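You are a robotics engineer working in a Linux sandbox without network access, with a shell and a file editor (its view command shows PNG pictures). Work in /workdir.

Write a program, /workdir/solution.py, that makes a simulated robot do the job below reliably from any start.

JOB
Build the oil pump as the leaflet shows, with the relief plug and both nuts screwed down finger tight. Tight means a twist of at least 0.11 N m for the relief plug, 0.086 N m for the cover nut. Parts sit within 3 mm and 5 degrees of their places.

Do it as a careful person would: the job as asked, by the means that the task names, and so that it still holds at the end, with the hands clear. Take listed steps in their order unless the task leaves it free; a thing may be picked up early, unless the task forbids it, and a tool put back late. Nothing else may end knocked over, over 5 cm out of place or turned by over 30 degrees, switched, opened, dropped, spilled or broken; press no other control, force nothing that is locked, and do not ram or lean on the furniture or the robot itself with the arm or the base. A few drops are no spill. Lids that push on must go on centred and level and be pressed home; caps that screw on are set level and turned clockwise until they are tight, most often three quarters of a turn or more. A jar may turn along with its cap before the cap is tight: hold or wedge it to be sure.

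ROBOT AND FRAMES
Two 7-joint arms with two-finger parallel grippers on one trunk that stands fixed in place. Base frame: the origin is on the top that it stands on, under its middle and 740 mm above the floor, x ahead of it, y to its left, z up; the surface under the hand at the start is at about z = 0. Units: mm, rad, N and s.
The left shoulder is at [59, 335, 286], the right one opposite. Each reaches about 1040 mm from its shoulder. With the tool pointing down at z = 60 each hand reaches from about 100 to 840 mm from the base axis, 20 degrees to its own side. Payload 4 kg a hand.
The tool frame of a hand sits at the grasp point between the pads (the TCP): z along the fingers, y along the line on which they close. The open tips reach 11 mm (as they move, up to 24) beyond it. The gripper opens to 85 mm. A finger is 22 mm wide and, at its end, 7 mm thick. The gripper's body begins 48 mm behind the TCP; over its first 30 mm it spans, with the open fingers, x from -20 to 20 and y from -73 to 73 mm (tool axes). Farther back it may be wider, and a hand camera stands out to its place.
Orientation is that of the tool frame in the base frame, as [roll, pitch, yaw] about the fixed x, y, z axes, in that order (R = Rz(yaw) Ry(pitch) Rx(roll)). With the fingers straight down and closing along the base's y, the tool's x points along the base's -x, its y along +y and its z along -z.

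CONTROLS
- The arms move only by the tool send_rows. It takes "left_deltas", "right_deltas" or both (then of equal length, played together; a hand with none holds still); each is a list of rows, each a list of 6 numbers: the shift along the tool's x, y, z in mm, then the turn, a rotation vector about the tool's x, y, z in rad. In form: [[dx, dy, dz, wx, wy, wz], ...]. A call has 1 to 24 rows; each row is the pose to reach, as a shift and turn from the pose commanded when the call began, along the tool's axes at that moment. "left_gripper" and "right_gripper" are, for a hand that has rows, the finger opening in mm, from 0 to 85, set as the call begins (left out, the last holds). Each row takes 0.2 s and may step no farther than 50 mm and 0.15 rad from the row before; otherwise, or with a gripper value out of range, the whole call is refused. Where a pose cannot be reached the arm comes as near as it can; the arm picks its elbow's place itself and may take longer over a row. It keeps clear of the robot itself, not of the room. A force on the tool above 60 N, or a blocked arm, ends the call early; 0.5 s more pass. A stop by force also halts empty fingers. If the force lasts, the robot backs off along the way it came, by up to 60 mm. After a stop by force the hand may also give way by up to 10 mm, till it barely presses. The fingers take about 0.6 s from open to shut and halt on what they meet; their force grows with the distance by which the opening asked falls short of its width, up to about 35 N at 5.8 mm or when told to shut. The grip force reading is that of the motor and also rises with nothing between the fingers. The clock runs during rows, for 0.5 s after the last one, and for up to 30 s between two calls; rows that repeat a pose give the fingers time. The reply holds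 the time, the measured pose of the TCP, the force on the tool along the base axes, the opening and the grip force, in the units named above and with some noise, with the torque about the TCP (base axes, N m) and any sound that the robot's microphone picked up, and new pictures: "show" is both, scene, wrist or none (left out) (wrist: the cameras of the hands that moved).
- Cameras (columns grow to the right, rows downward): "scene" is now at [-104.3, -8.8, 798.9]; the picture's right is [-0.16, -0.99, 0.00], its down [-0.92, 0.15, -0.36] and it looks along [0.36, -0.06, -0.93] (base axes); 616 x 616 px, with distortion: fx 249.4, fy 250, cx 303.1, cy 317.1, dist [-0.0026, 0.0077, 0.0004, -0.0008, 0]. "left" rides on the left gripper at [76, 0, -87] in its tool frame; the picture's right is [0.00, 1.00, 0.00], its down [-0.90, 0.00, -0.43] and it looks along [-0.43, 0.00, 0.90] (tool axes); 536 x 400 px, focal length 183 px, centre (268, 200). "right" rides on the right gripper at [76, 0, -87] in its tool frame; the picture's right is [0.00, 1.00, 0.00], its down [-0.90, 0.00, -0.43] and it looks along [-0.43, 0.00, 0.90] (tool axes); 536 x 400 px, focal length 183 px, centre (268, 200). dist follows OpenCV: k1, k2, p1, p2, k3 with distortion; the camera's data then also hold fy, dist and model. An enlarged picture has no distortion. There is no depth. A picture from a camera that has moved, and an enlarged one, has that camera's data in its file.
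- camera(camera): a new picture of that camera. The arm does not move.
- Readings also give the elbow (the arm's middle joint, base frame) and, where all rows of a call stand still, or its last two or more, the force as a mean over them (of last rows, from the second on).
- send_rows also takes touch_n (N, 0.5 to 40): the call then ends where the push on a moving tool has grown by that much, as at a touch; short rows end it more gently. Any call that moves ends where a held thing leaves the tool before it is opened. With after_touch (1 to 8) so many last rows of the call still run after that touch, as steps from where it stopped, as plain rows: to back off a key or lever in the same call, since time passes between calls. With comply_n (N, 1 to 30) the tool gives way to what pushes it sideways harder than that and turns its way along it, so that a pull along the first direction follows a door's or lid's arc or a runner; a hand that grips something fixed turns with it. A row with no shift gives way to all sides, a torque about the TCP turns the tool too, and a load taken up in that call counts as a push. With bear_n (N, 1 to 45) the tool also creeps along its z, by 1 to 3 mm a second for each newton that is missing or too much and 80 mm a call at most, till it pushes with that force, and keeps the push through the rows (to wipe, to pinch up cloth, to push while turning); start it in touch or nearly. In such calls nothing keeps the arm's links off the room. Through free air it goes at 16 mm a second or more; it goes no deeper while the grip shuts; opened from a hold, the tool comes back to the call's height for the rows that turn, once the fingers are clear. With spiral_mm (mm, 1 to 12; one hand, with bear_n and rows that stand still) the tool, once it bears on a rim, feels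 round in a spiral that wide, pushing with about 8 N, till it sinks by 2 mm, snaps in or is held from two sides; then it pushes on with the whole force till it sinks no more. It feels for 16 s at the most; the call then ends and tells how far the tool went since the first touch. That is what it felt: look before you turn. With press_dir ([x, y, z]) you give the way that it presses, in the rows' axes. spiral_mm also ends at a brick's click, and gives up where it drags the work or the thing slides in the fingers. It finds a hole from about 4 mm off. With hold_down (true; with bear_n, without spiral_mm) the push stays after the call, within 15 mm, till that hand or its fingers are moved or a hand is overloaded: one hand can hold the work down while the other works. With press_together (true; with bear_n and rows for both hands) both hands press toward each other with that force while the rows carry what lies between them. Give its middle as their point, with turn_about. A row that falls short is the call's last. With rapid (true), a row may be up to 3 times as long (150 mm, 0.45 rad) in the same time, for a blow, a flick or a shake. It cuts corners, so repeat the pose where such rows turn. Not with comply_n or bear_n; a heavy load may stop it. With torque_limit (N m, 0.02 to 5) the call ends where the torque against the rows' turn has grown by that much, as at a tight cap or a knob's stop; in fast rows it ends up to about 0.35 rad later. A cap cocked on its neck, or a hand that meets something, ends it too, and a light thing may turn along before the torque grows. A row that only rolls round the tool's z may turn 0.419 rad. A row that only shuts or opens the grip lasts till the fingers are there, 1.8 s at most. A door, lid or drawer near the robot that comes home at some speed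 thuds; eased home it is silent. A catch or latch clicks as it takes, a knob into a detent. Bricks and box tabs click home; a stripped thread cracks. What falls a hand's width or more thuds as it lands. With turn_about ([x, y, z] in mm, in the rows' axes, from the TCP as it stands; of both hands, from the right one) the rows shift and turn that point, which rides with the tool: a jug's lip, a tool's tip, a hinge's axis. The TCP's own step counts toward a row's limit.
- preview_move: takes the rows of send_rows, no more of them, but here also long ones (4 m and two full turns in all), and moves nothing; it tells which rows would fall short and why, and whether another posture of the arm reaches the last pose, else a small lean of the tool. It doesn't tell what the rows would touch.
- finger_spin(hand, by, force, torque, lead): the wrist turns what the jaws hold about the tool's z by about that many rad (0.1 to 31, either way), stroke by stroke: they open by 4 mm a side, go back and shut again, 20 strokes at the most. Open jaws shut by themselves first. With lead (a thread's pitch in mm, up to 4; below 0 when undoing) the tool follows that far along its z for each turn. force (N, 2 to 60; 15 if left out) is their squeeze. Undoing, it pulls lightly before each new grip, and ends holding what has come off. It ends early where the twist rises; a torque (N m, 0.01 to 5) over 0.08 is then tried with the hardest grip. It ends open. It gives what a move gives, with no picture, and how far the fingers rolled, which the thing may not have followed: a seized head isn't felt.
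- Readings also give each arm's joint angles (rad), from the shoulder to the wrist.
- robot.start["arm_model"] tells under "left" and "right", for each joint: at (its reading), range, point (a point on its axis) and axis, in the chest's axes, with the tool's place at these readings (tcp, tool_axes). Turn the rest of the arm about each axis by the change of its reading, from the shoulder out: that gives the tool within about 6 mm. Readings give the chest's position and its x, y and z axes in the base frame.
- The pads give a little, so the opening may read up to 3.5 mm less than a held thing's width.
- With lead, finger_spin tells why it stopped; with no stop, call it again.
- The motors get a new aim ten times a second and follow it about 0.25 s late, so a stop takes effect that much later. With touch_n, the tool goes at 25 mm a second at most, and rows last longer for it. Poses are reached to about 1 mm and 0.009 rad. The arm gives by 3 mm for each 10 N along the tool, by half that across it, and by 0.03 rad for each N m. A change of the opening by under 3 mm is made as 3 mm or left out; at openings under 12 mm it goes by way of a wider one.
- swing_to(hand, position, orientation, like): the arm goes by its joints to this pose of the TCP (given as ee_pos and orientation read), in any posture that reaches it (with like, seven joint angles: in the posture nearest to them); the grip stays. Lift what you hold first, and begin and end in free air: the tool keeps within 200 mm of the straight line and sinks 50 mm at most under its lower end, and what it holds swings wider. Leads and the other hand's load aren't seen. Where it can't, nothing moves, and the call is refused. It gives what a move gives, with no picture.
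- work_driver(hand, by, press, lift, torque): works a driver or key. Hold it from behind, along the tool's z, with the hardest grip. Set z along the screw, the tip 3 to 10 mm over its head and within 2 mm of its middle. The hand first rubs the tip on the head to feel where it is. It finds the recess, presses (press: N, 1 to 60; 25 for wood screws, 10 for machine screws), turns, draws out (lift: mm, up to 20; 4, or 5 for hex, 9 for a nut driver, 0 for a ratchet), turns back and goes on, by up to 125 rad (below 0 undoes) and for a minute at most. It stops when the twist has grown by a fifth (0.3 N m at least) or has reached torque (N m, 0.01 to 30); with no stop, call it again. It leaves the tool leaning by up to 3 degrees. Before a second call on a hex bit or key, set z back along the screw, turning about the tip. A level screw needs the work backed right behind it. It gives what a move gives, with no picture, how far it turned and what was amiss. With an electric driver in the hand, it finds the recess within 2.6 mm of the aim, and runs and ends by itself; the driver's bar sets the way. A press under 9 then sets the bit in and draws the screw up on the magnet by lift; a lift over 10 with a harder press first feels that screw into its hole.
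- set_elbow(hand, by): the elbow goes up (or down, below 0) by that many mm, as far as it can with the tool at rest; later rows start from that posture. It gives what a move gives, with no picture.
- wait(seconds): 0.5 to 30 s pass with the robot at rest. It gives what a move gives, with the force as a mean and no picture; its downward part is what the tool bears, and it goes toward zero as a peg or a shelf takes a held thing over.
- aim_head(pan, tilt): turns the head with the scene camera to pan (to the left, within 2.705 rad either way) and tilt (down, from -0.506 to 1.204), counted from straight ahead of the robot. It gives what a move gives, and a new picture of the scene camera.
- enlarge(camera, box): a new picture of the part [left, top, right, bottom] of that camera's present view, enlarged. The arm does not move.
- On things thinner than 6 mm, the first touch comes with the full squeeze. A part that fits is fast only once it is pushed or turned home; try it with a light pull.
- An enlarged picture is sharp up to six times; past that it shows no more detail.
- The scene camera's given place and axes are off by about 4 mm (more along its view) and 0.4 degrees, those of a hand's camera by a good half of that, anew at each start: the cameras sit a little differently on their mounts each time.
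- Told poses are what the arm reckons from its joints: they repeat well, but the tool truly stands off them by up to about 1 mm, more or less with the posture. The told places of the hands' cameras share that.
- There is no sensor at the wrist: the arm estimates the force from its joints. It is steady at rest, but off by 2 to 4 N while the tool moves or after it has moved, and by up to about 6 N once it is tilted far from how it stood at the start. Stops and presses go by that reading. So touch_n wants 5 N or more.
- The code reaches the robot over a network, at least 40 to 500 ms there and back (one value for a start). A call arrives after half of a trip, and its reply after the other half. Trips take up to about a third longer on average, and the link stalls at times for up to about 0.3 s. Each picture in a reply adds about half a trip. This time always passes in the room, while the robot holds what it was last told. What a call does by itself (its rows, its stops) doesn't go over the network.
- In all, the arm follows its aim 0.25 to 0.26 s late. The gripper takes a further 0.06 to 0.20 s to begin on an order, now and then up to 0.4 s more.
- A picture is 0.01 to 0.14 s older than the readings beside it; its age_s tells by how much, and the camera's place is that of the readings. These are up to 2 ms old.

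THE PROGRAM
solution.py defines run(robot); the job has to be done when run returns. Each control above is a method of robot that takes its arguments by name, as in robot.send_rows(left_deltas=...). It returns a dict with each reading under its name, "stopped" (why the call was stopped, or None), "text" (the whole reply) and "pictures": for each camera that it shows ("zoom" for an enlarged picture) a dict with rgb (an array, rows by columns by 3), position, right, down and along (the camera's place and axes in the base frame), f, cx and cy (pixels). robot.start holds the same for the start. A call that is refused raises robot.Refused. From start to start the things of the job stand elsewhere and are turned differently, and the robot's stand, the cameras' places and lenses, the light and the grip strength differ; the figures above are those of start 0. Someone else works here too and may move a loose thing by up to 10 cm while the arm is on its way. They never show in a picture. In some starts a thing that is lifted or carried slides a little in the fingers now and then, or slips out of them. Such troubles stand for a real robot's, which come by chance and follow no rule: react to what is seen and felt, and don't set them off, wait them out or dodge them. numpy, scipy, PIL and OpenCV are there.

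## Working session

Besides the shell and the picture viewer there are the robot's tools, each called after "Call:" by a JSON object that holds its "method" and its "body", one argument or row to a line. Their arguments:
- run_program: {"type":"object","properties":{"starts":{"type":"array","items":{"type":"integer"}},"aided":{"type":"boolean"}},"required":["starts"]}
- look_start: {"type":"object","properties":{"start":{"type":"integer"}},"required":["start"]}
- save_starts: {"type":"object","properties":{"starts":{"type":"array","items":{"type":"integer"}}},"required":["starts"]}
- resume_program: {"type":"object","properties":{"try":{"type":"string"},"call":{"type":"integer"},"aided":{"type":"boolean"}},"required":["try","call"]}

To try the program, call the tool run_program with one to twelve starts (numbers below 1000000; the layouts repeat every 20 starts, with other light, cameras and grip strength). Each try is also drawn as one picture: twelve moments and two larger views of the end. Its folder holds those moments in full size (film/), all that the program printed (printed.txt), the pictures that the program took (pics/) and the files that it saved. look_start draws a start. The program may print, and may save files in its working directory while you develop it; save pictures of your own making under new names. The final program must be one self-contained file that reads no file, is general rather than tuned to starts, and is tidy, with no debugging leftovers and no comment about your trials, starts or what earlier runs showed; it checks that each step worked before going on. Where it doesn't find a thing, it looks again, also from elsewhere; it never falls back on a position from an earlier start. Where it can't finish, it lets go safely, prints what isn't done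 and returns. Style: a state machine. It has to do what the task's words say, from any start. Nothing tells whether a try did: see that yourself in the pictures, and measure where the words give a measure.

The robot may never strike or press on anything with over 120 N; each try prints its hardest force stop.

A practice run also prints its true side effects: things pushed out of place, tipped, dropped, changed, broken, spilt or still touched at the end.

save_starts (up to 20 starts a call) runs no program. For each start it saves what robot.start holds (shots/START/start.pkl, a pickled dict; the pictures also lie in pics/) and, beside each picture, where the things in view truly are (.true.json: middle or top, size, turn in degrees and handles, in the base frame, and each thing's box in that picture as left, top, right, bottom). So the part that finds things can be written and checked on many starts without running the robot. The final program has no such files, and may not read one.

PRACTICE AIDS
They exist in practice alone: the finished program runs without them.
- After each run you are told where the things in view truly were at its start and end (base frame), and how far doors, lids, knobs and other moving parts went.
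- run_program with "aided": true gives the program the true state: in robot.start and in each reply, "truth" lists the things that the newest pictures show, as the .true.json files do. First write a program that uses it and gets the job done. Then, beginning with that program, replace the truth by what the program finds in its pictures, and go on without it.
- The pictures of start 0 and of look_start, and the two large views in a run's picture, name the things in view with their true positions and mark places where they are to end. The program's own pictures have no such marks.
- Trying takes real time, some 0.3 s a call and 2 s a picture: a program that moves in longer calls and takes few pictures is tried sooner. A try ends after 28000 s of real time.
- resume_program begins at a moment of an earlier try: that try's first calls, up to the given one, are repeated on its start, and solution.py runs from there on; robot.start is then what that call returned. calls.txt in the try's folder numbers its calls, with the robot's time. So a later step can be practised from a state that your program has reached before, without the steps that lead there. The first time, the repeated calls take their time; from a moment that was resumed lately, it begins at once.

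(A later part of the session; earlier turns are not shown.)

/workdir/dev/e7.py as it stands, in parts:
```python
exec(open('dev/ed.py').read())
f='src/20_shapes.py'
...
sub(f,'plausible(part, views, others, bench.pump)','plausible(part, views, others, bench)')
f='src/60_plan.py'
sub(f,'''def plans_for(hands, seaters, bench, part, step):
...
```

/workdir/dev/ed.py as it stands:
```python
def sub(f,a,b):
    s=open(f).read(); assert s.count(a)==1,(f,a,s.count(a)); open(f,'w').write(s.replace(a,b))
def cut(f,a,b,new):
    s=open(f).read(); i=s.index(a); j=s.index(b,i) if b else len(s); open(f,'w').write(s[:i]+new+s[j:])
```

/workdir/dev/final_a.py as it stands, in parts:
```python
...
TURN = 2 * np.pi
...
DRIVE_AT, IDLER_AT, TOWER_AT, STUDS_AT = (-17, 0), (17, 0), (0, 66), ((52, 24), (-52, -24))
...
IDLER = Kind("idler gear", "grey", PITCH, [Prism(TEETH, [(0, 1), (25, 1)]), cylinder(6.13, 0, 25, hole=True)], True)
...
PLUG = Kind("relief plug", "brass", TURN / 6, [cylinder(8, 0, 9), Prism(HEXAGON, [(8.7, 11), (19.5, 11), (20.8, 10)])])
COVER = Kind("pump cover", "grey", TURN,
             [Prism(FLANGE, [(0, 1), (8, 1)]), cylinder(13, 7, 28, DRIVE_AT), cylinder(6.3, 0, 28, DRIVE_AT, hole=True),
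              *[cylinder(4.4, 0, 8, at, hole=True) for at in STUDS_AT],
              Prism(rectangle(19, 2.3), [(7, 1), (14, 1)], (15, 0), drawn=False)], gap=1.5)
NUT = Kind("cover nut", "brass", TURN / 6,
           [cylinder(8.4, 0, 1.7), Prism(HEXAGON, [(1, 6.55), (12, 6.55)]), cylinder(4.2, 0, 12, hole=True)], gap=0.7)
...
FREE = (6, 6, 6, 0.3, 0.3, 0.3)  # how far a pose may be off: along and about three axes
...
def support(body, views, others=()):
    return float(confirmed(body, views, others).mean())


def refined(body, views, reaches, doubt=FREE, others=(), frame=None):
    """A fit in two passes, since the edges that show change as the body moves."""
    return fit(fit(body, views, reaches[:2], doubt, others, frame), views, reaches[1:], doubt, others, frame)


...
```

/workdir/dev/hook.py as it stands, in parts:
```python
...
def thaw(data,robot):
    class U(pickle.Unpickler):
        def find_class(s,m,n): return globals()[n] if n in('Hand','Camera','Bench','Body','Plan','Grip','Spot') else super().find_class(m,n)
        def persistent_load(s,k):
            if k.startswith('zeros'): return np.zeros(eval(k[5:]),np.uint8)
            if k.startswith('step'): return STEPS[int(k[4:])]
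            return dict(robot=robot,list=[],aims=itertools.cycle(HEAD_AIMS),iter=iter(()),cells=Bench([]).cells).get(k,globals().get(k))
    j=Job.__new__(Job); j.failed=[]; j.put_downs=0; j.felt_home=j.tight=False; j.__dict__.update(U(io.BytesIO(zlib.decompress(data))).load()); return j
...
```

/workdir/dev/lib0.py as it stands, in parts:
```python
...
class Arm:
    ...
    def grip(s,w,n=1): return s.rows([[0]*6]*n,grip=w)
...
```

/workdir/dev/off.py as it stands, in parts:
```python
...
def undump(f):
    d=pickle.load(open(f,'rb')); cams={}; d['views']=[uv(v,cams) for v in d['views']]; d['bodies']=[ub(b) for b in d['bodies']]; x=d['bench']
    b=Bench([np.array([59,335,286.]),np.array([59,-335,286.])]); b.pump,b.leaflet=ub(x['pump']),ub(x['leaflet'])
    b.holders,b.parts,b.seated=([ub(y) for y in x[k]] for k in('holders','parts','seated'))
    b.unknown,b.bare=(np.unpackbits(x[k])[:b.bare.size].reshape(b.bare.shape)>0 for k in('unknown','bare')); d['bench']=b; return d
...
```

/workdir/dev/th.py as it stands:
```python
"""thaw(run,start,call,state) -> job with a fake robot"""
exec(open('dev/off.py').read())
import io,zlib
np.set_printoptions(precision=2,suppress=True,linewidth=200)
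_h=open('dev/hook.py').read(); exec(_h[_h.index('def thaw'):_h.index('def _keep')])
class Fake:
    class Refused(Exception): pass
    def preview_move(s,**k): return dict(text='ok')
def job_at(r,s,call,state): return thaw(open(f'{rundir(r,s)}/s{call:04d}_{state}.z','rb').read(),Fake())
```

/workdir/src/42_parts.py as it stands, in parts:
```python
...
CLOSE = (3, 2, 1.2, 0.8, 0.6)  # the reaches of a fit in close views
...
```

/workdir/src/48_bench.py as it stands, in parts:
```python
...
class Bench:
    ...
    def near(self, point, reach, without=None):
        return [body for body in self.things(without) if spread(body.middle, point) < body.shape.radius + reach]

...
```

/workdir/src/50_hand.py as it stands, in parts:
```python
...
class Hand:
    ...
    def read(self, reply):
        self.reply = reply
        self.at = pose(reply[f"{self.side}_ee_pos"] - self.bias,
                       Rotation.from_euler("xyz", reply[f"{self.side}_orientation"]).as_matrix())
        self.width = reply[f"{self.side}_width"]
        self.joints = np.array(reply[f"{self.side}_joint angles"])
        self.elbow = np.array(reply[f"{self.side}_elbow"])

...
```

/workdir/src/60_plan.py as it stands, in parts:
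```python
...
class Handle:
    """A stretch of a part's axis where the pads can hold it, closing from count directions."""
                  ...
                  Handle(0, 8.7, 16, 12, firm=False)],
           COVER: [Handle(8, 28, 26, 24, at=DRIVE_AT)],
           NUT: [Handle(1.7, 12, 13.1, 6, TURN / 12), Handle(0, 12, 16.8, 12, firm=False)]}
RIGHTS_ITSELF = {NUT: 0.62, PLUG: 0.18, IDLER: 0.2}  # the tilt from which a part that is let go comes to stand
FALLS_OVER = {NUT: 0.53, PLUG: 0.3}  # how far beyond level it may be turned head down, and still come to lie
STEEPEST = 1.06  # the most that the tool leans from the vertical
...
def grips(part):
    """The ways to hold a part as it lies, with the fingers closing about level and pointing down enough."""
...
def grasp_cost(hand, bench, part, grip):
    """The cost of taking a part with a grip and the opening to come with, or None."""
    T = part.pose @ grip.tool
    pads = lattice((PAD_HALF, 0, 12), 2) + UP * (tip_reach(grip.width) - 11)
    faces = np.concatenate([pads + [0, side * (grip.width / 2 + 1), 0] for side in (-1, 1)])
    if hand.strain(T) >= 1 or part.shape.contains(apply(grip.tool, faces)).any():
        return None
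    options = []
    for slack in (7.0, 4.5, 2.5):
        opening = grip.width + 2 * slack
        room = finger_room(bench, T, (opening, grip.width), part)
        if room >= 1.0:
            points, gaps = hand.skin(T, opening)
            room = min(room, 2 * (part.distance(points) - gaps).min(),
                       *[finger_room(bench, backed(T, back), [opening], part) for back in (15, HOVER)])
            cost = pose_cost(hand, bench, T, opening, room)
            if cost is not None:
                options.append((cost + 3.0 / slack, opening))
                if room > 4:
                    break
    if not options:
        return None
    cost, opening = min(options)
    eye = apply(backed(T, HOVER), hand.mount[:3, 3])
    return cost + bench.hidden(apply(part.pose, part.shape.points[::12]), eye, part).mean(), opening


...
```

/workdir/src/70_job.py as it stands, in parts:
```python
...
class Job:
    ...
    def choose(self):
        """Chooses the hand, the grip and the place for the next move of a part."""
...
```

View /workdir/dev/v.png

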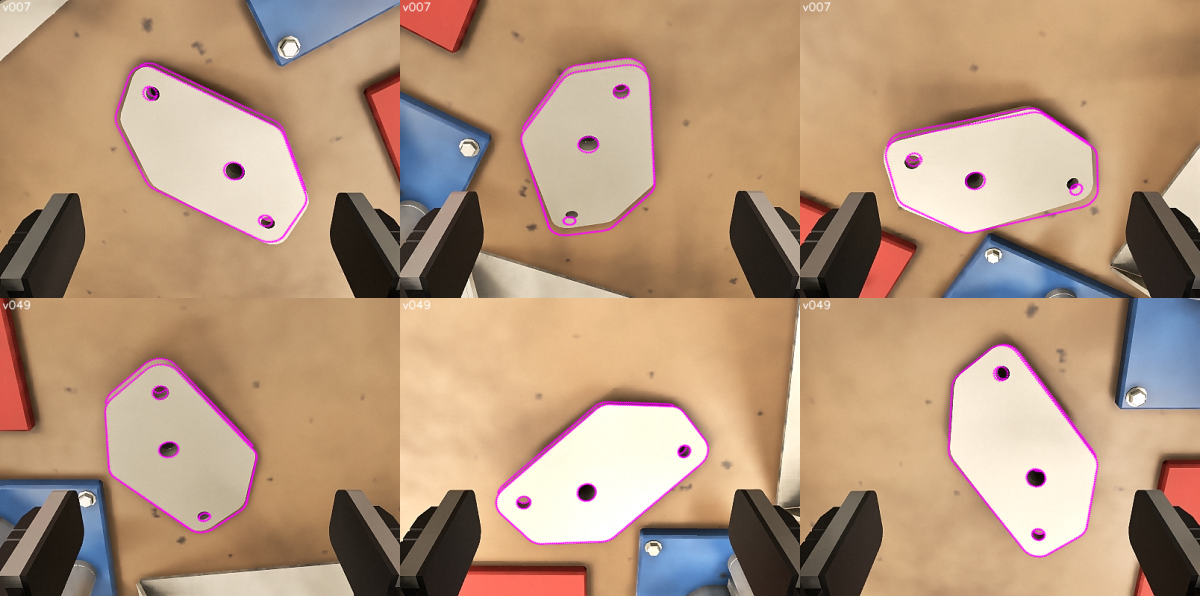

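```bash
cd /workdir && cat > dev/e8.py <<'EOF'
exec(open('dev/ed.py').read())
f='src/60_plan.py'
sub(f,'''           COVER: [Handle(8, 28, 26, 24, at=DRIVE_AT)],
''','''           COVER: [Handle(8, 28, 26, 24, at=DRIVE_AT), Handle(0, 8, 80.2, 2, TURN / 4, firm=False)],
''')
sub(f,'''RIGHTS_ITSELF = {NUT: 0.62, PLUG: 0.18, IDLER: 0.2}  # the tilt from which a part that is let go comes to stand
''','''RIGHTS_ITSELF = {NUT: 0.62, PLUG: 0.18, IDLER: 0.2, COVER: 1.2}  # let go at this tilt, a part comes to stand
''')
sub(f,'''        opening = grip.width + 2 * slack
''','''        opening = min(grip.width + 2 * slack, 85.0)
''')
EOF
python dev/e8.py; ls runs/057_start246/*choose.z | head -4; cat > dev/t25.py <<'EOF'
exec(open('dev/th.py').read())
fs=sorted(glob.glob('runs/057_start246/*choose.z'))
for f in fs[1:3]:
    j=thaw(open(f,'rb').read(),Fake()); b=j.bench
    part=[p for p in b.parts if p.shape is COVER][0]; print(part.pose,part.lowest)
    for g in grips(part):
        if abs(g.tool[2,2])<0.6 and g.tool[0,1]*0+1:
            print(round(np.degrees(np.arctan2(g.tool[2,0],-g.tool[2,2]))),g.width,round(g.cost,2),g.tool[:3,3],[grasp_cost(h,b,part,g) for h in j.hands])
    t=time.time(); print(j.choose(),time.time()-t)
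    p=j.plan
    if p.part is part:
        T=next(p.targets)[1]; print(p.hand.side,p.opening,p.grasp,T,T@p.grip.tool)
d=undump(glob.glob('runs/057_start246/v007_rec.pkl')[0]); p=d['bodies'][0]; o=d['bench'].near(p.middle,80)
for k in range(3):
    p=refined(p,d['views'],CLOSE,FREE,o); print(p.middle,p.axis,support(p,d['views'],o))
EOF
python dev/t25.py
```

```text
runs/057_start246/s0215_choose.z
runs/057_start246/s0258_choose.z
runs/057_start246/s0276_choose.z
runs/057_start246/s0295_choose.z
[[  0.59  -0.79  -0.14 356.98]
 [ -0.78  -0.61   0.14 243.47]
 [ -0.2    0.03  -0.98  26.66]
 [  0.     0.     0.     1.  ]] 0.0
-120 26 3.81 [-17.    14.68  -6.64] [None, None]
-120 26 3.58 [-17.    13.38  -5.89] [None, None]
-120 26 3.44 [-17.    12.08  -5.14] [None, None]
-120 26 3.36 [-17.    10.78  -4.39] [None, None]
-120 26 3.31 [-17.     9.48  -3.64] [None, None]
-120 26 3.27 [-17.     8.19  -2.89] [None, None]
-120 26 3.26 [-17.     6.89  -2.14] [None, None]
-120 26 3.24 [-17.     5.59  -1.39] [None, None]
-120 26 3.24 [-17.     4.29  -0.64] [None, None]
-120 26 3.23 [-17.     2.99   0.11] [None, None]
-120 26 3.23 [-17.     1.69   0.86] [None, None]
-120 26 3.23 [-17.     0.39   1.61] [None, None]
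-120 26 3.3 [-17.    16.43  -3.61] [None, None]
-120 26 2.71 [-17.    15.13  -2.86] [None, None]
-120 26 2.51 [-17.    13.83  -2.11] [None, None]
-120 26 2.39 [-17.    12.53  -1.36] [None, None]
-120 26 2.32 [-17.    11.23  -0.61] [None, None]
-120 26 2.28 [-17.     9.94   0.14] [None, None]
-120 26 2.25 [-17.     8.64   0.89] [None, None]
-120 26 2.24 [-17.     7.34   1.64] [None, None]
-120 26 2.23 [-17.     6.04   2.39] [None, None]
-120 26 2.22 [-17.     4.74   3.14] [None, None]
-120 26 3.01 [-17.    18.18  -0.58] [None, None]
-120 26 2.41 [-17.    16.88   0.17] [None, None]
-120 26 2.07 [-17.    15.58   0.92] [None, None]
-120 26 1.9 [-17.    14.28   1.67] [None, None]
-120 26 1.8 [-17.    12.98   2.42] [None, None]
-120 26 1.74 [-17.    11.69   3.17] [None, None]
-120 26 2.71 [-17.    19.93   2.45] [None, None]
-120 26 2.12 [-17.    18.63   3.2 ] [None, None]
-120 26 3.81 [-20.8   14.18  -6.64] [None, None]
-120 26 3.58 [-20.46  12.93  -5.89] [None, None]
-120 26 3.44 [-20.13  11.67  -5.14] [None, None]
-120 26 3.36 [-19.79  10.42  -4.39] [None, None]
-120 26 3.31 [-19.45   9.16  -3.64] [None, None]
-120 26 3.27 [-19.12   7.91  -2.89] [None, None]
-120 26 3.26 [-18.78   6.65  -2.14] [None, None]
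-120 26 3.24 [-18.45   5.4   -1.39] [None, None]
-120 26 3.24 [-18.11   4.14  -0.64] [None, None]
-120 26 3.23 [-17.77   2.89   0.11] [None, None]
-120 26 3.23 [-17.44   1.63   0.86] [None, None]
-120 26 3.23 [-17.1    0.38   1.61] [None, None]
-120 26 3.3 [-21.25  15.87  -3.61] [None, None]
-120 26 2.71 [-20.92  14.62  -2.86] [None, None]
-120 26 2.51 [-20.58  13.36  -2.11] [None, None]
-120 26 2.39 [-20.24  12.11  -1.36] [None, None]
-120 26 2.32 [-19.91  10.85  -0.61] [None, None]
-120 26 2.28 [-19.57   9.6    0.14] [None, None]
-120 26 2.25 [-19.24   8.34   0.89] [None, None]
-120 26 2.24 [-18.9    7.09   1.64] [None, None]
-120 26 2.23 [-18.56   5.83   2.39] [None, None]
-120 26 2.22 [-18.23   4.58   3.14] [None, None]
-120 26 3.01 [-21.71  17.56  -0.58] [None, None]
-120 26 2.41 [-21.37  16.31   0.17] [None, None]
-120 26 2.07 [-21.03  15.05   0.92] [None, None]
-120 26 1.9 [-20.7   13.8    1.67] [None, None]
-120 26 1.8 [-20.36  12.54   2.42] [None, None]
-120 26 1.74 [-20.02  11.29   3.17] [None, None]
-120 26 2.71 [-22.16  19.25   2.45] [None, None]
-120 26 2.12 [-21.82  18.     3.2 ] [None, None]
-120 26 1.78 [-21.49  16.74   3.95] [None, None]
-120 26 3.81 [-24.34  12.71  -6.64] [None, None]
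-120 26 3.58 [-23.69  11.59  -5.89] [None, None]
-120 26 3.44 [-23.04  10.46  -5.14] [None, None]
-120 26 3.36 [-22.39   9.34  -4.39] [None, None]
-120 26 3.31 [-21.74   8.21  -3.64] [None, None]
-120 26 3.27 [-21.09   7.09  -2.89] [None, None]
-120 26 3.26 [-20.44   5.96  -2.14] [None, None]
-120 26 3.24 [-19.79   4.84  -1.39] [None, None]
-120 26 3.24 [-19.14   3.71  -0.64] [None, None]
-120 26 3.23 [-18.49   2.59   0.11] [None, None]
-120 26 3.23 [-17.85   1.46   0.86] [None, None]
-120 26 3.23 [-17.2    0.34   1.61] [None, None]
-120 26 3.3 [-25.22  14.23  -3.61] [None, None]
-120 26 2.71 [-24.57  13.1   -2.86] [None, None]
-120 26 2.51 [-23.92  11.98  -2.11] [None, None]
-120 26 2.39 [-23.27  10.85  -1.36] [None, None]
-120 26 2.32 [-22.62   9.73  -0.61] [None, None]
-120 26 2.28 [-21.97   8.6    0.14] [None, None]
-120 26 2.25 [-21.32   7.48   0.89] [None, None]
-120 26 2.24 [-20.67   6.35   1.64] [None, None]
-120 26 2.23 [-20.02   5.23   2.39] [None, None]
-120 26 2.22 [-19.37   4.1    3.14] [None, None]
-120 26 3.01 [-26.09  15.74  -0.58] [None, None]
-120 26 2.41 [-25.44  14.62   0.17] [None, None]
-120 26 2.07 [-24.79  13.49   0.92] [None, None]
-120 26 1.9 [-24.14  12.37   1.67] [None, None]
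-120 26 1.8 [-23.49  11.24   2.42] [None, None]
-120 26 1.74 [-22.84  10.12   3.17] [None, None]
-120 26 1.7 [-22.19   8.99   3.92] [None, None]
-120 26 2.71 [-26.97  17.26   2.45] [None, None]
-120 26 2.12 [-26.32  16.14   3.2 ] [None, None]
-120 26 1.78 [-25.67  15.01   3.95] [None, None]
-120 26 1.56 [-25.02  13.89   4.7 ] [None, None]
-120 26 2.42 [-27.84  18.78   5.48] [None, None]
-120 26 3.81 [-27.38  10.38  -6.64] [None, None]
-120 26 3.58 [-26.46   9.46  -5.89] [None, None]
-120 26 3.44 [-25.54   8.54  -5.14] [None, None]
-120 26 3.36 [-24.63   7.63  -4.39] [None, None]
-120 26 3.31 [-23.71   6.71  -3.64] [None, None]
-120 26 3.27 [-22.79   5.79  -2.89] [None, None]
-120 26 3.26 [-21.87   4.87  -2.14] [None, None]
-120 26 3.24 [-20.95   3.95  -1.39] [None, None]
-120 26 3.24 [-20.03   3.03  -0.64] [None, None]
-120 26 3.23 [-19.11   2.11   0.11] [None, None]
-120 26 3.23 [-18.2    1.2    0.86] [None, None]
-120 26 3.23 [-17.28   0.28   1.61] [None, None]
-120 26 3.3 [-28.62  11.62  -3.61] [None, None]
-120 26 2.71 [-27.7   10.7   -2.86] [None, None]
-120 26 2.51 [-26.78   9.78  -2.11] [None, None]
-120 26 2.39 [-25.86   8.86  -1.36] [None, None]
-120 26 2.32 [-24.94   7.94  -0.61] [None, None]
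-120 26 2.28 [-24.03   7.03   0.14] [None, None]
-120 26 2.25 [-23.11   6.11   0.89] [None, None]
-120 26 2.24 [-22.19   5.19   1.64] [None, None]
-120 26 2.23 [-21.27   4.27   2.39] [None, None]
-120 26 2.22 [-20.35   3.35   3.14] [None, None]
-120 26 3.01 [-29.86  12.86  -0.58] [None, None]
-120 26 2.41 [-28.94  11.94   0.17] [None, None]
-120 26 2.07 [-28.02  11.02   0.92] [None, None]
-120 26 1.9 [-27.1   10.1    1.67] [None, None]
-120 26 1.8 [-26.18   9.18   2.42] [None, None]
-120 26 1.74 [-25.26   8.26   3.17] [None, None]
-120 26 1.7 [-24.34   7.34   3.92] [None, None]
-120 26 2.71 [-31.09  14.09   2.45] [None, None]
-120 26 2.12 [-30.17  13.17   3.2 ] [None, None]
-120 26 1.78 [-29.26  12.26   3.95] [None, None]
-120 26 1.56 [-28.34  11.34   4.7 ] [None, None]
-120 26 2.42 [-32.33  15.33   5.48] [None, None]
-120 26 1.83 [-31.41  14.41   6.23] [None, None]
-120 26 3.81 [-29.71   7.34  -6.64] [None, None]
-120 26 3.58 [-28.59   6.69  -5.89] [None, None]
-120 26 3.44 [-27.46   6.04  -5.14] [None, None]
-120 26 3.36 [-26.34   5.39  -4.39] [None, None]
-120 26 3.31 [-25.21   4.74  -3.64] [None, None]
-120 26 3.27 [-24.09   4.09  -2.89] [None, None]
-120 26 3.26 [-22.96   3.44  -2.14] [None, None]
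-120 26 3.24 [-21.84   2.79  -1.39] [None, None]
-120 26 3.24 [-20.71   2.14  -0.64] [None, None]
-120 26 3.23 [-19.59   1.49   0.11] [None, None]
-120 26 3.23 [-18.46   0.85   0.86] [None, None]
-120 26 3.23 [-17.34   0.2    1.61] [None, None]
-120 26 3.3 [-31.23   8.22  -3.61] [None, None]
-120 26 2.71 [-30.1    7.57  -2.86] [None, None]
-120 26 2.51 [-28.98   6.92  -2.11] [None, None]
-120 26 2.39 [-27.85   6.27  -1.36] [None, None]
-120 26 2.32 [-26.73   5.62  -0.61] [None, None]
-120 26 2.28 [-25.6    4.97   0.14] [None, None]
-120 26 2.25 [-24.48   4.32   0.89] [None, None]
-120 26 2.24 [-23.35   3.67   1.64] [None, None]
-120 26 2.23 [-22.23   3.02   2.39] [None, None]
-120 26 2.22 [-21.1    2.37   3.14] [None, None]
-120 26 2.22 [-19.98   1.72   3.89] [None, None]
-120 26 3.01 [-32.74   9.09  -0.58] [None, None]
-120 26 2.41 [-31.62   8.44   0.17] [None, None]
-120 26 2.07 [-30.49   7.79   0.92] [None, None]
-120 26 1.9 [-29.37   7.14   1.67] [None, None]
-120 26 1.8 [-28.24   6.49   2.42] [None, None]
-120 26 1.74 [-27.12   5.84   3.17] [None, None]
-120 26 1.7 [-25.99   5.19   3.92] [None, None]
-120 26 1.68 [-24.87   4.54   4.67] [None, None]
-120 26 2.71 [-34.26   9.97   2.45] [None, None]
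-120 26 2.12 [-33.14   9.32   3.2 ] [None, None]
-120 26 1.78 [-32.01   8.67   3.95] [None, None]
-120 26 1.56 [-30.89   8.02   4.7 ] [None, None]
-120 26 1.44 [-29.76   7.37   5.45] [None, None]
-120 26 2.42 [-35.78  10.84   5.48] [None, None]
-120 26 1.83 [-34.65  10.19   6.23] [None, None]
-120 26 1.49 [-33.53   9.54   6.98] [None, None]
-120 26 3.81 [-31.18   3.8   -6.64] [None, None]
-120 26 3.58 [-29.93   3.46  -5.89] [None, None]
-120 26 3.44 [-28.67   3.13  -5.14] [None, None]
-120 26 3.36 [-27.42   2.79  -4.39] [None, None]
-120 26 3.31 [-26.16   2.45  -3.64] [None, None]
-120 26 3.27 [-24.91   2.12  -2.89] [None, None]
-120 26 3.26 [-23.65   1.78  -2.14] [None, None]
-120 26 3.24 [-22.4    1.45  -1.39] [None, None]
-120 26 3.24 [-21.14   1.11  -0.64] [None, None]
-120 26 3.23 [-19.89   0.77   0.11] [None, None]
-120 26 3.23 [-18.63   0.44   0.86] [None, None]
-120 26 3.23 [-17.38   0.1    1.61] [None, None]
-120 26 3.3 [-32.87   4.25  -3.61] [None, None]
-120 26 2.71 [-31.62   3.92  -2.86] [None, None]
-120 26 2.51 [-30.36   3.58  -2.11] [None, None]
-120 26 2.39 [-29.11   3.24  -1.36] [None, None]
-120 26 2.32 [-27.85   2.91  -0.61] [None, None]
-120 26 2.28 [-26.6    2.57   0.14] [None, None]
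-120 26 2.25 [-25.34   2.24   0.89] [None, None]
-120 26 2.24 [-24.09   1.9    1.64] [None, None]
-120 26 2.23 [-22.83   1.56   2.39] [None, None]
-120 26 2.22 [-21.58   1.23   3.14] [None, None]
-120 26 2.22 [-20.32   0.89   3.89] [None, None]
-120 26 2.22 [-19.07   0.55   4.64] [None, None]
-120 26 3.01 [-34.56   4.71  -0.58] [None, None]
-120 26 2.41 [-33.31   4.37   0.17] [None, None]
-120 26 2.07 [-32.05   4.03   0.92] [None, None]
-120 26 1.9 [-30.8    3.7    1.67] [None, None]
-120 26 1.8 [-29.54   3.36   2.42] [None, None]
-120 26 1.74 [-28.29   3.02   3.17] [None, None]
-120 26 1.7 [-27.03   2.69   3.92] [None, None]
-120 26 1.68 [-25.78   2.35   4.67] [None, None]
-120 26 1.66 [-24.52   2.02   5.42] [None, None]
-120 26 2.71 [-36.25   5.16   2.45] [None, None]
-120 26 2.12 [-35.     4.82   3.2 ] [None, None]
-120 26 1.78 [-33.74   4.49   3.95] [None, None]
-120 26 1.56 [-32.49   4.15   4.7 ] [None, None]
-120 26 1.44 [-31.23   3.81   5.45] [None, None]
-120 26 1.35 [-29.98   3.48   6.2 ] [None, None]
-120 26 2.42 [-37.94   5.61   5.48] [None, None]
-120 26 1.83 [-36.69   5.28   6.23] [None, None]
-120 26 1.49 [-35.43   4.94   6.98] [None, None]
-120 26 1.27 [-34.18   4.6    7.73] [None, None]
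-120 26 3.81 [-31.68   0.    -6.64] [None, None]
-120 26 3.58 [-30.38   0.    -5.89] [None, None]
-120 26 3.44 [-29.08   0.    -5.14] [None, None]
-120 26 3.36 [-27.78   0.    -4.39] [None, None]
-120 26 3.31 [-26.48   0.    -3.64] [None, None]
-120 26 3.27 [-25.19   0.    -2.89] [None, None]
-120 26 3.26 [-23.89   0.    -2.14] [None, None]
-120 26 3.24 [-22.59   0.    -1.39] [None, None]
-120 26 3.24 [-21.29   0.    -0.64] [None, None]
-120 26 3.23 [-19.99   0.     0.11] [None, None]
-120 26 3.23 [-18.69   0.     0.86] [None, None]
-120 26 3.23 [-17.39   0.     1.61] [None, None]
-120 26 3.3 [-33.43   0.    -3.61] [None, None]
-120 26 2.71 [-32.13   0.    -2.86] [None, None]
-120 26 2.51 [-30.83   0.    -2.11] [None, None]
-120 26 2.39 [-29.53   0.    -1.36] [None, None]
-120 26 2.32 [-28.23   0.    -0.61] [None, None]
-120 26 2.28 [-26.94   0.     0.14] [None, None]
-120 26 2.25 [-25.64   0.     0.89] [None, None]
-120 26 2.24 [-24.34   0.     1.64] [None, None]
-120 26 2.23 [-23.04   0.     2.39] [None, None]
-120 26 2.22 [-21.74   0.     3.14] [None, None]
-120 26 2.22 [-20.44   0.     3.89] [None, None]
-120 26 3.01 [-35.18   0.    -0.58] [None, None]
-120 26 2.41 [-33.88   0.     0.17] [None, None]
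-120 26 2.07 [-32.58   0.     0.92] [None, None]
-120 26 1.9 [-31.28   0.     1.67] [None, None]
-120 26 1.8 [-29.98   0.     2.42] [None, None]
-120 26 1.74 [-28.69   0.     3.17] [None, None]
-120 26 1.7 [-27.39   0.     3.92] [None, None]
-120 26 1.68 [-26.09   0.     4.67] [None, None]
-120 26 1.66 [-24.79   0.     5.42] [None, None]
-120 26 2.71 [-36.93   0.     2.45] [None, None]
-120 26 2.12 [-35.63   0.     3.2 ] [None, None]
-120 26 1.78 [-34.33   0.     3.95] [None, None]
-120 26 1.56 [-33.03   0.     4.7 ] [None, None]
-120 26 1.44 [-31.73   0.     5.45] [None, None]
-120 26 1.35 [-30.44   0.     6.2 ] [None, None]
-120 26 2.42 [-38.68   0.     5.48] [None, None]
-120 26 1.83 [-37.38   0.     6.23] [None, None]
-120 26 1.49 [-36.08   0.     6.98] [None, None]
-120 26 1.27 [-34.78   0.     7.73] [None, None]
-120 26 3.81 [-31.18  -3.8   -6.64] [None, None]
-120 26 3.58 [-29.93  -3.46  -5.89] [None, None]
-120 26 3.44 [-28.67  -3.13  -5.14] [None, None]
-120 26 3.36 [-27.42  -2.79  -4.39] [None, None]
-120 26 3.31 [-26.16  -2.45  -3.64] [None, None]
-120 26 3.27 [-24.91  -2.12  -2.89] [None, None]
-120 26 3.26 [-23.65  -1.78  -2.14] [None, None]
-120 26 3.24 [-22.4   -1.45  -1.39] [None, None]
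-120 26 3.24 [-21.14  -1.11  -0.64] [None, None]
-120 26 3.23 [-19.89  -0.77   0.11] [None, None]
-120 26 3.23 [-18.63  -0.44   0.86] [None, None]
-120 26 3.23 [-17.38  -0.1    1.61] [None, None]
-120 26 3.3 [-32.87  -4.25  -3.61] [None, None]
-120 26 2.71 [-31.62  -3.92  -2.86] [None, None]
-120 26 2.51 [-30.36  -3.58  -2.11] [None, None]
-120 26 2.39 [-29.11  -3.24  -1.36] [None, None]
-120 26 2.32 [-27.85  -2.91  -0.61] [None, None]
-120 26 2.28 [-26.6   -2.57   0.14] [None, None]
-120 26 2.25 [-25.34  -2.24   0.89] [None, None]
-120 26 2.24 [-24.09  -1.9    1.64] [None, None]
-120 26 2.23 [-22.83  -1.56   2.39] [None, None]
-120 26 2.22 [-21.58  -1.23   3.14] [None, None]
-120 26 2.22 [-20.32  -0.89   3.89] [None, None]
-120 26 3.01 [-34.56  -4.71  -0.58] [None, None]
-120 26 2.41 [-33.31  -4.37   0.17] [None, None]
-120 26 2.07 [-32.05  -4.03   0.92] [None, None]
-120 26 1.9 [-30.8   -3.7    1.67] [None, None]
-120 26 1.8 [-29.54  -3.36   2.42] [None, None]
-120 26 1.74 [-28.29  -3.02   3.17] [None, None]
-120 26 1.7 [-27.03  -2.69   3.92] [None, None]
-120 26 1.68 [-25.78  -2.35   4.67] [None, None]
-120 26 2.71 [-36.25  -5.16   2.45] [None, None]
-120 26 2.12 [-35.    -4.82   3.2 ] [None, None]
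-120 26 1.78 [-33.74  -4.49   3.95] [None, None]
-120 26 1.56 [-32.49  -4.15   4.7 ] [None, None]
-120 26 1.44 [-31.23  -3.81   5.45] [None, None]
-120 26 2.42 [-37.94  -5.61   5.48] [None, None]
-120 26 1.83 [-36.69  -5.28   6.23] [None, None]
-120 26 3.81 [-29.71  -7.34  -6.64] [None, None]
-120 26 3.58 [-28.59  -6.69  -5.89] [None, None]
-120 26 3.44 [-27.46  -6.04  -5.14] [None, None]
-120 26 3.36 [-26.34  -5.39  -4.39] [None, None]
-120 26 3.31 [-25.21  -4.74  -3.64] [None, None]
-120 26 3.27 [-24.09  -4.09  -2.89] [None, None]
-120 26 3.26 [-22.96  -3.44  -2.14] [None, None]
-120 26 3.24 [-21.84  -2.79  -1.39] [None, None]
-120 26 3.24 [-20.71  -2.14  -0.64] [None, None]
-120 26 3.23 [-19.59  -1.49   0.11] [None, None]
< truncated lines 311-1627 >
...[None, None]
105 26 1.51 [-33.88   4.52   9.69] [None, None]
105 26 1.42 [-32.49   4.15  10.08] [None, None]
105 26 1.36 [-31.09   3.77  10.47] [None, None]
105 26 1.33 [-29.69   3.4   10.86] [None, None]
105 26 2.26 [-35.81   5.04   5.54] [None, None]
105 26 2.04 [-34.41   4.66   5.92] [None, None]
105 26 1.91 [-33.01   4.29   6.31] [None, None]
105 26 1.83 [-31.61   3.91   6.7 ] [None, None]
105 26 1.78 [-30.21   3.54   7.09] [None, None]
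105 26 1.75 [-28.81   3.16   7.48] [None, None]
105 26 1.74 [-27.41   2.79   7.86] [None, None]
105 26 1.73 [-26.01   2.41   8.25] [None, None]
105 26 1.72 [-24.61   2.04   8.64] [None, None]
105 26 1.71 [-23.21   1.66   9.03] [None, None]
105 26 2.73 [-34.93   4.81   2.15] [None, None]
105 26 2.55 [-33.53   4.43   2.54] [None, None]
105 26 2.44 [-32.13   4.06   2.93] [None, None]
105 26 2.37 [-30.74   3.68   3.32] [None, None]
105 26 2.33 [-29.34   3.31   3.71] [None, None]
105 26 2.3 [-27.94   2.93   4.1 ] [None, None]
105 26 2.29 [-26.54   2.56   4.48] [None, None]
105 26 2.28 [-25.14   2.18   4.87] [None, None]
105 26 2.27 [-23.74   1.81   5.26] [None, None]
105 26 2.27 [-22.34   1.43   5.65] [None, None]
105 26 3.49 [-34.06   4.57  -1.23] [None, None]
105 26 3.33 [-32.66   4.2   -0.84] [None, None]
105 26 3.24 [-31.26   3.82  -0.45] [None, None]
105 26 3.18 [-29.86   3.45  -0.06] [None, None]
105 26 3.14 [-28.46   3.07   0.33] [None, None]
105 26 3.12 [-27.06   2.7    0.72] [None, None]
105 26 3.11 [-25.66   2.32   1.1 ] [None, None]
105 26 3.1 [-24.26   1.95   1.49] [None, None]
105 26 3.09 [-22.86   1.57   1.88] [None, None]
105 26 3.09 [-21.46   1.2    2.27] [None, None]
120 26 2.42 [-38.68   0.     5.48] [None, None]
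120 26 1.83 [-37.38   0.     6.23] [None, None]
120 26 1.49 [-36.08   0.     6.98] [None, None]
120 26 1.27 [-34.78   0.     7.73] [None, None]
120 26 2.71 [-36.93   0.     2.45] [None, None]
120 26 2.12 [-35.63   0.     3.2 ] [None, None]
120 26 1.78 [-34.33   0.     3.95] [None, None]
120 26 1.56 [-33.03   0.     4.7 ] [None, None]
120 26 1.44 [-31.73   0.     5.45] [None, None]
120 26 1.35 [-30.44   0.     6.2 ] [None, None]
120 26 1.3 [-29.14   0.     6.95] [None, None]
120 26 3.01 [-35.18   0.    -0.58] [None, None]
120 26 2.41 [-33.88   0.     0.17] [None, None]
120 26 2.07 [-32.58   0.     0.92] [None, None]
120 26 1.9 [-31.28   0.     1.67] [None, None]
120 26 1.8 [-29.98   0.     2.42] [None, None]
120 26 1.74 [-28.69   0.     3.17] [None, None]
120 26 1.7 [-27.39   0.     3.92] [None, None]
120 26 1.68 [-26.09   0.     4.67] [None, None]
120 26 1.66 [-24.79   0.     5.42] [None, None]
120 26 3.3 [-33.43   0.    -3.61] [None, None]
120 26 2.71 [-32.13   0.    -2.86] [None, None]
120 26 2.51 [-30.83   0.    -2.11] [None, None]
120 26 2.39 [-29.53   0.    -1.36] [None, None]
120 26 2.32 [-28.23   0.    -0.61] [None, None]
120 26 2.28 [-26.94   0.     0.14] [None, None]
120 26 2.25 [-25.64   0.     0.89] [None, None]
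120 26 2.24 [-24.34   0.     1.64] [None, None]
120 26 2.23 [-23.04   0.     2.39] [None, None]
120 26 2.22 [-21.74   0.     3.14] [None, None]
120 26 2.22 [-20.44   0.     3.89] [None, None]
120 26 3.81 [-31.68   0.    -6.64] [None, None]
120 26 3.58 [-30.38   0.    -5.89] [None, None]
120 26 3.44 [-29.08   0.    -5.14] [None, None]
120 26 3.36 [-27.78   0.    -4.39] [None, None]
120 26 3.31 [-26.48   0.    -3.64] [None, None]
120 26 3.27 [-25.19   0.    -2.89] [None, None]
120 26 3.26 [-23.89   0.    -2.14] [None, None]
120 26 3.24 [-22.59   0.    -1.39] [None, None]
120 26 3.24 [-21.29   0.    -0.64] [None, None]
120 26 3.23 [-19.99   0.     0.11] [None, None]
120 26 3.23 [-18.69   0.     0.86] [None, None]
120 26 3.23 [-17.39   0.     1.61] [None, None]
105 26 1.67 [-38.28   0.    12.3 ] [None, None]
105 26 1.94 [-37.38   0.     8.92] [None, None]
105 26 1.67 [-35.93   0.     9.3 ] [None, None]
105 26 1.51 [-34.48   0.     9.69] [None, None]
105 26 1.42 [-33.03   0.    10.08] [None, None]
105 26 1.36 [-31.58   0.    10.47] [None, None]
105 26 2.26 [-36.47   0.     5.54] [None, None]
105 26 2.04 [-35.02   0.     5.92] [None, None]
105 26 1.91 [-33.57   0.     6.31] [None, None]
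105 26 1.83 [-32.13   0.     6.7 ] [None, None]
105 26 1.78 [-30.68   0.     7.09] [None, None]
105 26 1.75 [-29.23   0.     7.48] [None, None]
105 26 1.74 [-27.78   0.     7.86] [None, None]
105 26 1.73 [-26.33   0.     8.25] [None, None]
105 26 1.72 [-24.88   0.     8.64] [None, None]
105 26 2.73 [-35.57   0.     2.15] [None, None]
105 26 2.55 [-34.12   0.     2.54] [None, None]
105 26 2.44 [-32.67   0.     2.93] [None, None]
105 26 2.37 [-31.22   0.     3.32] [None, None]
105 26 2.33 [-29.77   0.     3.71] [None, None]
105 26 2.3 [-28.32   0.     4.1 ] [None, None]
105 26 2.29 [-26.87   0.     4.48] [None, None]
105 26 2.28 [-25.42   0.     4.87] [None, None]
105 26 2.27 [-23.98   0.     5.26] [None, None]
105 26 2.27 [-22.53   0.     5.65] [None, None]
105 26 3.49 [-34.66   0.    -1.23] [None, None]
105 26 3.33 [-33.21   0.    -0.84] [None, None]
105 26 3.24 [-31.76   0.    -0.45] [None, None]
105 26 3.18 [-30.31   0.    -0.06] [None, None]
105 26 3.14 [-28.86   0.     0.33] [None, None]
105 26 3.12 [-27.42   0.     0.72] [None, None]
105 26 3.11 [-25.97   0.     1.1 ] [None, None]
105 26 3.1 [-24.52   0.     1.49] [None, None]
105 26 3.09 [-23.07   0.     1.88] [None, None]
105 26 3.09 [-21.62   0.     2.27] [None, None]
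120 26 2.42 [-37.94  -5.61   5.48] [None, None]
120 26 1.83 [-36.69  -5.28   6.23] [None, None]
120 26 1.49 [-35.43  -4.94   6.98] [None, None]
120 26 2.71 [-36.25  -5.16   2.45] [None, None]
120 26 2.12 [-35.    -4.82   3.2 ] [None, None]
120 26 1.78 [-33.74  -4.49   3.95] [None, None]
120 26 1.56 [-32.49  -4.15   4.7 ] [None, None]
120 26 1.44 [-31.23  -3.81   5.45] [None, None]
120 26 3.01 [-34.56  -4.71  -0.58] [None, None]
120 26 2.41 [-33.31  -4.37   0.17] [None, None]
120 26 2.07 [-32.05  -4.03   0.92] [None, None]
120 26 1.9 [-30.8   -3.7    1.67] [None, None]
120 26 1.8 [-29.54  -3.36   2.42] [None, None]
120 26 1.74 [-28.29  -3.02   3.17] [None, None]
120 26 1.7 [-27.03  -2.69   3.92] [None, None]
120 26 1.68 [-25.78  -2.35   4.67] [None, None]
120 26 3.3 [-32.87  -4.25  -3.61] [None, None]
120 26 2.71 [-31.62  -3.92  -2.86] [None, None]
120 26 2.51 [-30.36  -3.58  -2.11] [None, None]
120 26 2.39 [-29.11  -3.24  -1.36] [None, None]
120 26 2.32 [-27.85  -2.91  -0.61] [None, None]
120 26 2.28 [-26.6   -2.57   0.14] [None, None]
120 26 2.25 [-25.34  -2.24   0.89] [None, None]
120 26 2.24 [-24.09  -1.9    1.64] [None, None]
120 26 2.23 [-22.83  -1.56   2.39] [None, None]
120 26 2.22 [-21.58  -1.23   3.14] [None, None]
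120 26 3.81 [-31.18  -3.8   -6.64] [None, None]
120 26 3.58 [-29.93  -3.46  -5.89] [None, None]
120 26 3.44 [-28.67  -3.13  -5.14] [None, None]
120 26 3.36 [-27.42  -2.79  -4.39] [None, None]
120 26 3.31 [-26.16  -2.45  -3.64] [None, None]
120 26 3.27 [-24.91  -2.12  -2.89] [None, None]
120 26 3.26 [-23.65  -1.78  -2.14] [None, None]
120 26 3.24 [-22.4   -1.45  -1.39] [None, None]
120 26 3.24 [-21.14  -1.11  -0.64] [None, None]
120 26 3.23 [-19.89  -0.77   0.11] [None, None]
120 26 3.23 [-18.63  -0.44   0.86] [None, None]
120 26 3.23 [-17.38  -0.1    1.61] [None, None]
120 26 2.42 [-35.78 -10.84   5.48] [None, None]
120 26 1.83 [-34.65 -10.19   6.23] [None, None]
120 26 2.71 [-34.26  -9.97   2.45] [None, None]
120 26 2.12 [-33.14  -9.32   3.2 ] [None, None]
120 26 1.78 [-32.01  -8.67   3.95] [None, None]
120 26 1.56 [-30.89  -8.02   4.7 ] [None, None]
120 26 3.01 [-32.74  -9.09  -0.58] [None, None]
120 26 2.41 [-31.62  -8.44   0.17] [None, None]
120 26 2.07 [-30.49  -7.79   0.92] [None, None]
120 26 1.9 [-29.37  -7.14   1.67] [None, None]
120 26 1.8 [-28.24  -6.49   2.42] [None, None]
120 26 1.74 [-27.12  -5.84   3.17] [None, None]
120 26 1.7 [-25.99  -5.19   3.92] [None, None]
120 26 3.3 [-31.23  -8.22  -3.61] [None, None]
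120 26 2.71 [-30.1   -7.57  -2.86] [None, None]
120 26 2.51 [-28.98  -6.92  -2.11] [None, None]
120 26 2.39 [-27.85  -6.27  -1.36] [None, None]
120 26 2.32 [-26.73  -5.62  -0.61] [None, None]
120 26 2.28 [-25.6   -4.97   0.14] [None, None]
120 26 2.25 [-24.48  -4.32   0.89] [None, None]
120 26 2.24 [-23.35  -3.67   1.64] [None, None]
120 26 2.23 [-22.23  -3.02   2.39] [None, None]
120 26 3.81 [-29.71  -7.34  -6.64] [None, None]
120 26 3.58 [-28.59  -6.69  -5.89] [None, None]
120 26 3.44 [-27.46  -6.04  -5.14] [None, None]
120 26 3.36 [-26.34  -5.39  -4.39] [None, None]
120 26 3.31 [-25.21  -4.74  -3.64] [None, None]
120 26 3.27 [-24.09  -4.09  -2.89] [None, None]
120 26 3.26 [-22.96  -3.44  -2.14] [None, None]
120 26 3.24 [-21.84  -2.79  -1.39] [None, None]
120 26 3.24 [-20.71  -2.14  -0.64] [None, None]
120 26 3.23 [-19.59  -1.49   0.11] [None, None]
120 26 3.23 [-18.46  -0.85   0.86] [None, None]
120 26 3.23 [-17.34  -0.2    1.61] [None, None]
120 26 2.71 [-31.09 -14.09   2.45] [None, None]
120 26 2.12 [-30.17 -13.17   3.2 ] [None, None]
120 26 1.78 [-29.26 -12.26   3.95] [None, None]
120 26 3.01 [-29.86 -12.86  -0.58] [None, None]
120 26 2.41 [-28.94 -11.94   0.17] [None, None]
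120 26 2.07 [-28.02 -11.02   0.92] [None, None]
120 26 1.9 [-27.1  -10.1    1.67] [None, None]
120 26 1.8 [-26.18  -9.18   2.42] [None, None]
120 26 1.74 [-25.26  -8.26   3.17] [None, None]
120 26 3.3 [-28.62 -11.62  -3.61] [None, None]
120 26 2.71 [-27.7  -10.7   -2.86] [None, None]
120 26 2.51 [-26.78  -9.78  -2.11] [None, None]
120 26 2.39 [-25.86  -8.86  -1.36] [None, None]
120 26 2.32 [-24.94  -7.94  -0.61] [None, None]
120 26 2.28 [-24.03  -7.03   0.14] [None, None]
120 26 2.25 [-23.11  -6.11   0.89] [None, None]
120 26 2.24 [-22.19  -5.19   1.64] [None, None]
120 26 2.23 [-21.27  -4.27   2.39] [None, None]
120 26 3.81 [-27.38 -10.38  -6.64] [None, None]
120 26 3.58 [-26.46  -9.46  -5.89] [None, None]
120 26 3.44 [-25.54  -8.54  -5.14] [None, None]
120 26 3.36 [-24.63  -7.63  -4.39] [None, None]
120 26 3.31 [-23.71  -6.71  -3.64] [None, None]
120 26 3.27 [-22.79  -5.79  -2.89] [None, None]
120 26 3.26 [-21.87  -4.87  -2.14] [None, None]
120 26 3.24 [-20.95  -3.95  -1.39] [None, None]
120 26 3.24 [-20.03  -3.03  -0.64] [None, None]
120 26 3.23 [-19.11  -2.11   0.11] [None, None]
120 26 3.23 [-18.2   -1.2    0.86] [None, None]
120 26 3.23 [-17.28  -0.28   1.61] [None, None]
120 26 2.71 [-26.97 -17.26   2.45] [None, None]
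120 26 2.12 [-26.32 -16.14   3.2 ] [None, None]
120 26 3.01 [-26.09 -15.74  -0.58] [None, None]
120 26 2.41 [-25.44 -14.62   0.17] [None, None]
120 26 2.07 [-24.79 -13.49   0.92] [None, None]
120 26 1.9 [-24.14 -12.37   1.67] [None, None]
120 26 1.8 [-23.49 -11.24   2.42] [None, None]
120 26 1.74 [-22.84 -10.12   3.17] [None, None]
120 26 3.3 [-25.22 -14.23  -3.61] [None, None]
120 26 2.71 [-24.57 -13.1   -2.86] [None, None]
120 26 2.51 [-23.92 -11.98  -2.11] [None, None]
120 26 2.39 [-23.27 -10.85  -1.36] [None, None]
120 26 2.32 [-22.62  -9.73  -0.61] [None, None]
120 26 2.28 [-21.97  -8.6    0.14] [None, None]
120 26 2.25 [-21.32  -7.48   0.89] [None, None]
120 26 2.24 [-20.67  -6.35   1.64] [None, None]
120 26 2.23 [-20.02  -5.23   2.39] [None, None]
120 26 3.81 [-24.34 -12.71  -6.64] [None, None]
120 26 3.58 [-23.69 -11.59  -5.89] [None, None]
120 26 3.44 [-23.04 -10.46  -5.14] [None, None]
120 26 3.36 [-22.39  -9.34  -4.39] [None, None]
120 26 3.31 [-21.74  -8.21  -3.64] [None, None]
120 26 3.27 [-21.09  -7.09  -2.89] [None, None]
120 26 3.26 [-20.44  -5.96  -2.14] [None, None]
120 26 3.24 [-19.79  -4.84  -1.39] [None, None]
120 26 3.24 [-19.14  -3.71  -0.64] [None, None]
120 26 3.23 [-18.49  -2.59   0.11] [None, None]
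120 26 3.23 [-17.85  -1.46   0.86] [None, None]
120 26 3.23 [-17.2   -0.34   1.61] [None, None]
120 26 2.71 [-22.16 -19.25   2.45] [None, None]
120 26 2.12 [-21.82 -18.     3.2 ] [None, None]
120 26 3.01 [-21.71 -17.56  -0.58] [None, None]
120 26 2.41 [-21.37 -16.31   0.17] [None, None]
120 26 2.07 [-21.03 -15.05   0.92] [None, None]
120 26 1.9 [-20.7  -13.8    1.67] [None, None]
120 26 1.8 [-20.36 -12.54   2.42] [None, None]
120 26 3.3 [-21.25 -15.87  -3.61] [None, None]
120 26 2.71 [-20.92 -14.62  -2.86] [None, None]
120 26 2.51 [-20.58 -13.36  -2.11] [None, None]
120 26 2.39 [-20.24 -12.11  -1.36] [None, None]
120 26 2.32 [-19.91 -10.85  -0.61] [None, None]
120 26 2.28 [-19.57  -9.6    0.14] [None, None]
120 26 2.25 [-19.24  -8.34   0.89] [None, None]
120 26 2.24 [-18.9   -7.09   1.64] [None, None]
120 26 2.23 [-18.56  -5.83   2.39] [None, None]
120 26 3.81 [-20.8  -14.18  -6.64] [None, None]
120 26 3.58 [-20.46 -12.93  -5.89] [None, None]
120 26 3.44 [-20.13 -11.67  -5.14] [None, None]
120 26 3.36 [-19.79 -10.42  -4.39] [None, None]
120 26 3.31 [-19.45  -9.16  -3.64] [None, None]
120 26 3.27 [-19.12  -7.91  -2.89] [None, None]
120 26 3.26 [-18.78  -6.65  -2.14] [None, None]
120 26 3.24 [-18.45  -5.4   -1.39] [None, None]
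120 26 3.24 [-18.11  -4.14  -0.64] [None, None]
120 26 3.23 [-17.77  -2.89   0.11] [None, None]
120 26 3.23 [-17.44  -1.63   0.86] [None, None]
120 26 3.23 [-17.1   -0.38   1.61] [None, None]
-105 80.2 2.25 [-9.25  0.    1.52] [None, None]
-105 80.2 2.07 [-7.8   0.    1.91] [None, None]
-105 80.2 1.95 [-6.35  0.    2.3 ] [None, None]
-105 80.2 1.89 [-4.9   0.    2.69] [None, None]
-105 80.2 1.85 [-3.45  0.    3.07] [None, None]
-105 80.2 1.82 [-2.    0.    3.46] [None, None]
-105 80.2 1.81 [-0.56  0.    3.85] [None, None]
-105 80.2 1.8 [ 0.89 -0.    4.24] [None, None]
-105 80.2 1.79 [ 2.34 -0.    4.63] [None, None]
-120 80.2 2.2 [-8.29  0.   -0.79] [None, None]
-120 80.2 2.02 [-6.99  0.   -0.04] [None, None]
-120 80.2 1.9 [-5.69  0.    0.71] [None, None]
-120 80.2 1.84 [-4.39  0.    1.46] [None, None]
-120 80.2 1.8 [-3.1   0.    2.21] [None, None]
-120 80.2 1.77 [-1.8   0.    2.96] [None, None]
-120 80.2 1.76 [-0.5   0.    3.71] [None, None]
-120 80.2 1.75 [ 0.8  -0.    4.46] [None, None]
-120 80.2 1.74 [ 2.1  -0.    5.21] [None, None]
120 80.2 2.2 [-8.29  0.   -0.79] [None, None]
120 80.2 2.02 [-6.99  0.   -0.04] [None, None]
120 80.2 1.9 [-5.69  0.    0.71] [None, None]
120 80.2 1.84 [-4.39  0.    1.46] [None, None]
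120 80.2 1.8 [-3.1   0.    2.21] [None, None]
120 80.2 1.77 [-1.8   0.    2.96] [None, None]
120 80.2 1.76 [-0.5   0.    3.71] [None, None]
120 80.2 1.75 [ 0.8  -0.    4.46] [None, None]
120 80.2 1.74 [ 2.1  -0.    5.21] [None, None]
105 80.2 2.25 [-9.25  0.    1.52] [None, None]
105 80.2 2.07 [-7.8   0.    1.91] [None, None]
105 80.2 1.95 [-6.35  0.    2.3 ] [None, None]
105 80.2 1.89 [-4.9   0.    2.69] [None, None]
105 80.2 1.85 [-3.45  0.    3.07] [None, None]
105 80.2 1.82 [-2.    0.    3.46] [None, None]
105 80.2 1.81 [-0.56  0.    3.85] [None, None]
105 80.2 1.8 [ 0.89 -0.    4.24] [None, None]
105 80.2 1.79 [ 2.34 -0.    4.63] [None, None]
Trouble: there is no way to take the pump cover as it lies
State.DRAG 4.875763654708862
[354.03 247.42  11.58] [-0.19  0.19 -0.96] 0.9144868186024395
[354.03 247.42  11.58] [-0.19  0.19 -0.96] 0.9147847609375513
[354.03 247.42  11.58] [-0.19  0.19 -0.96] 0.9143552831512275
```

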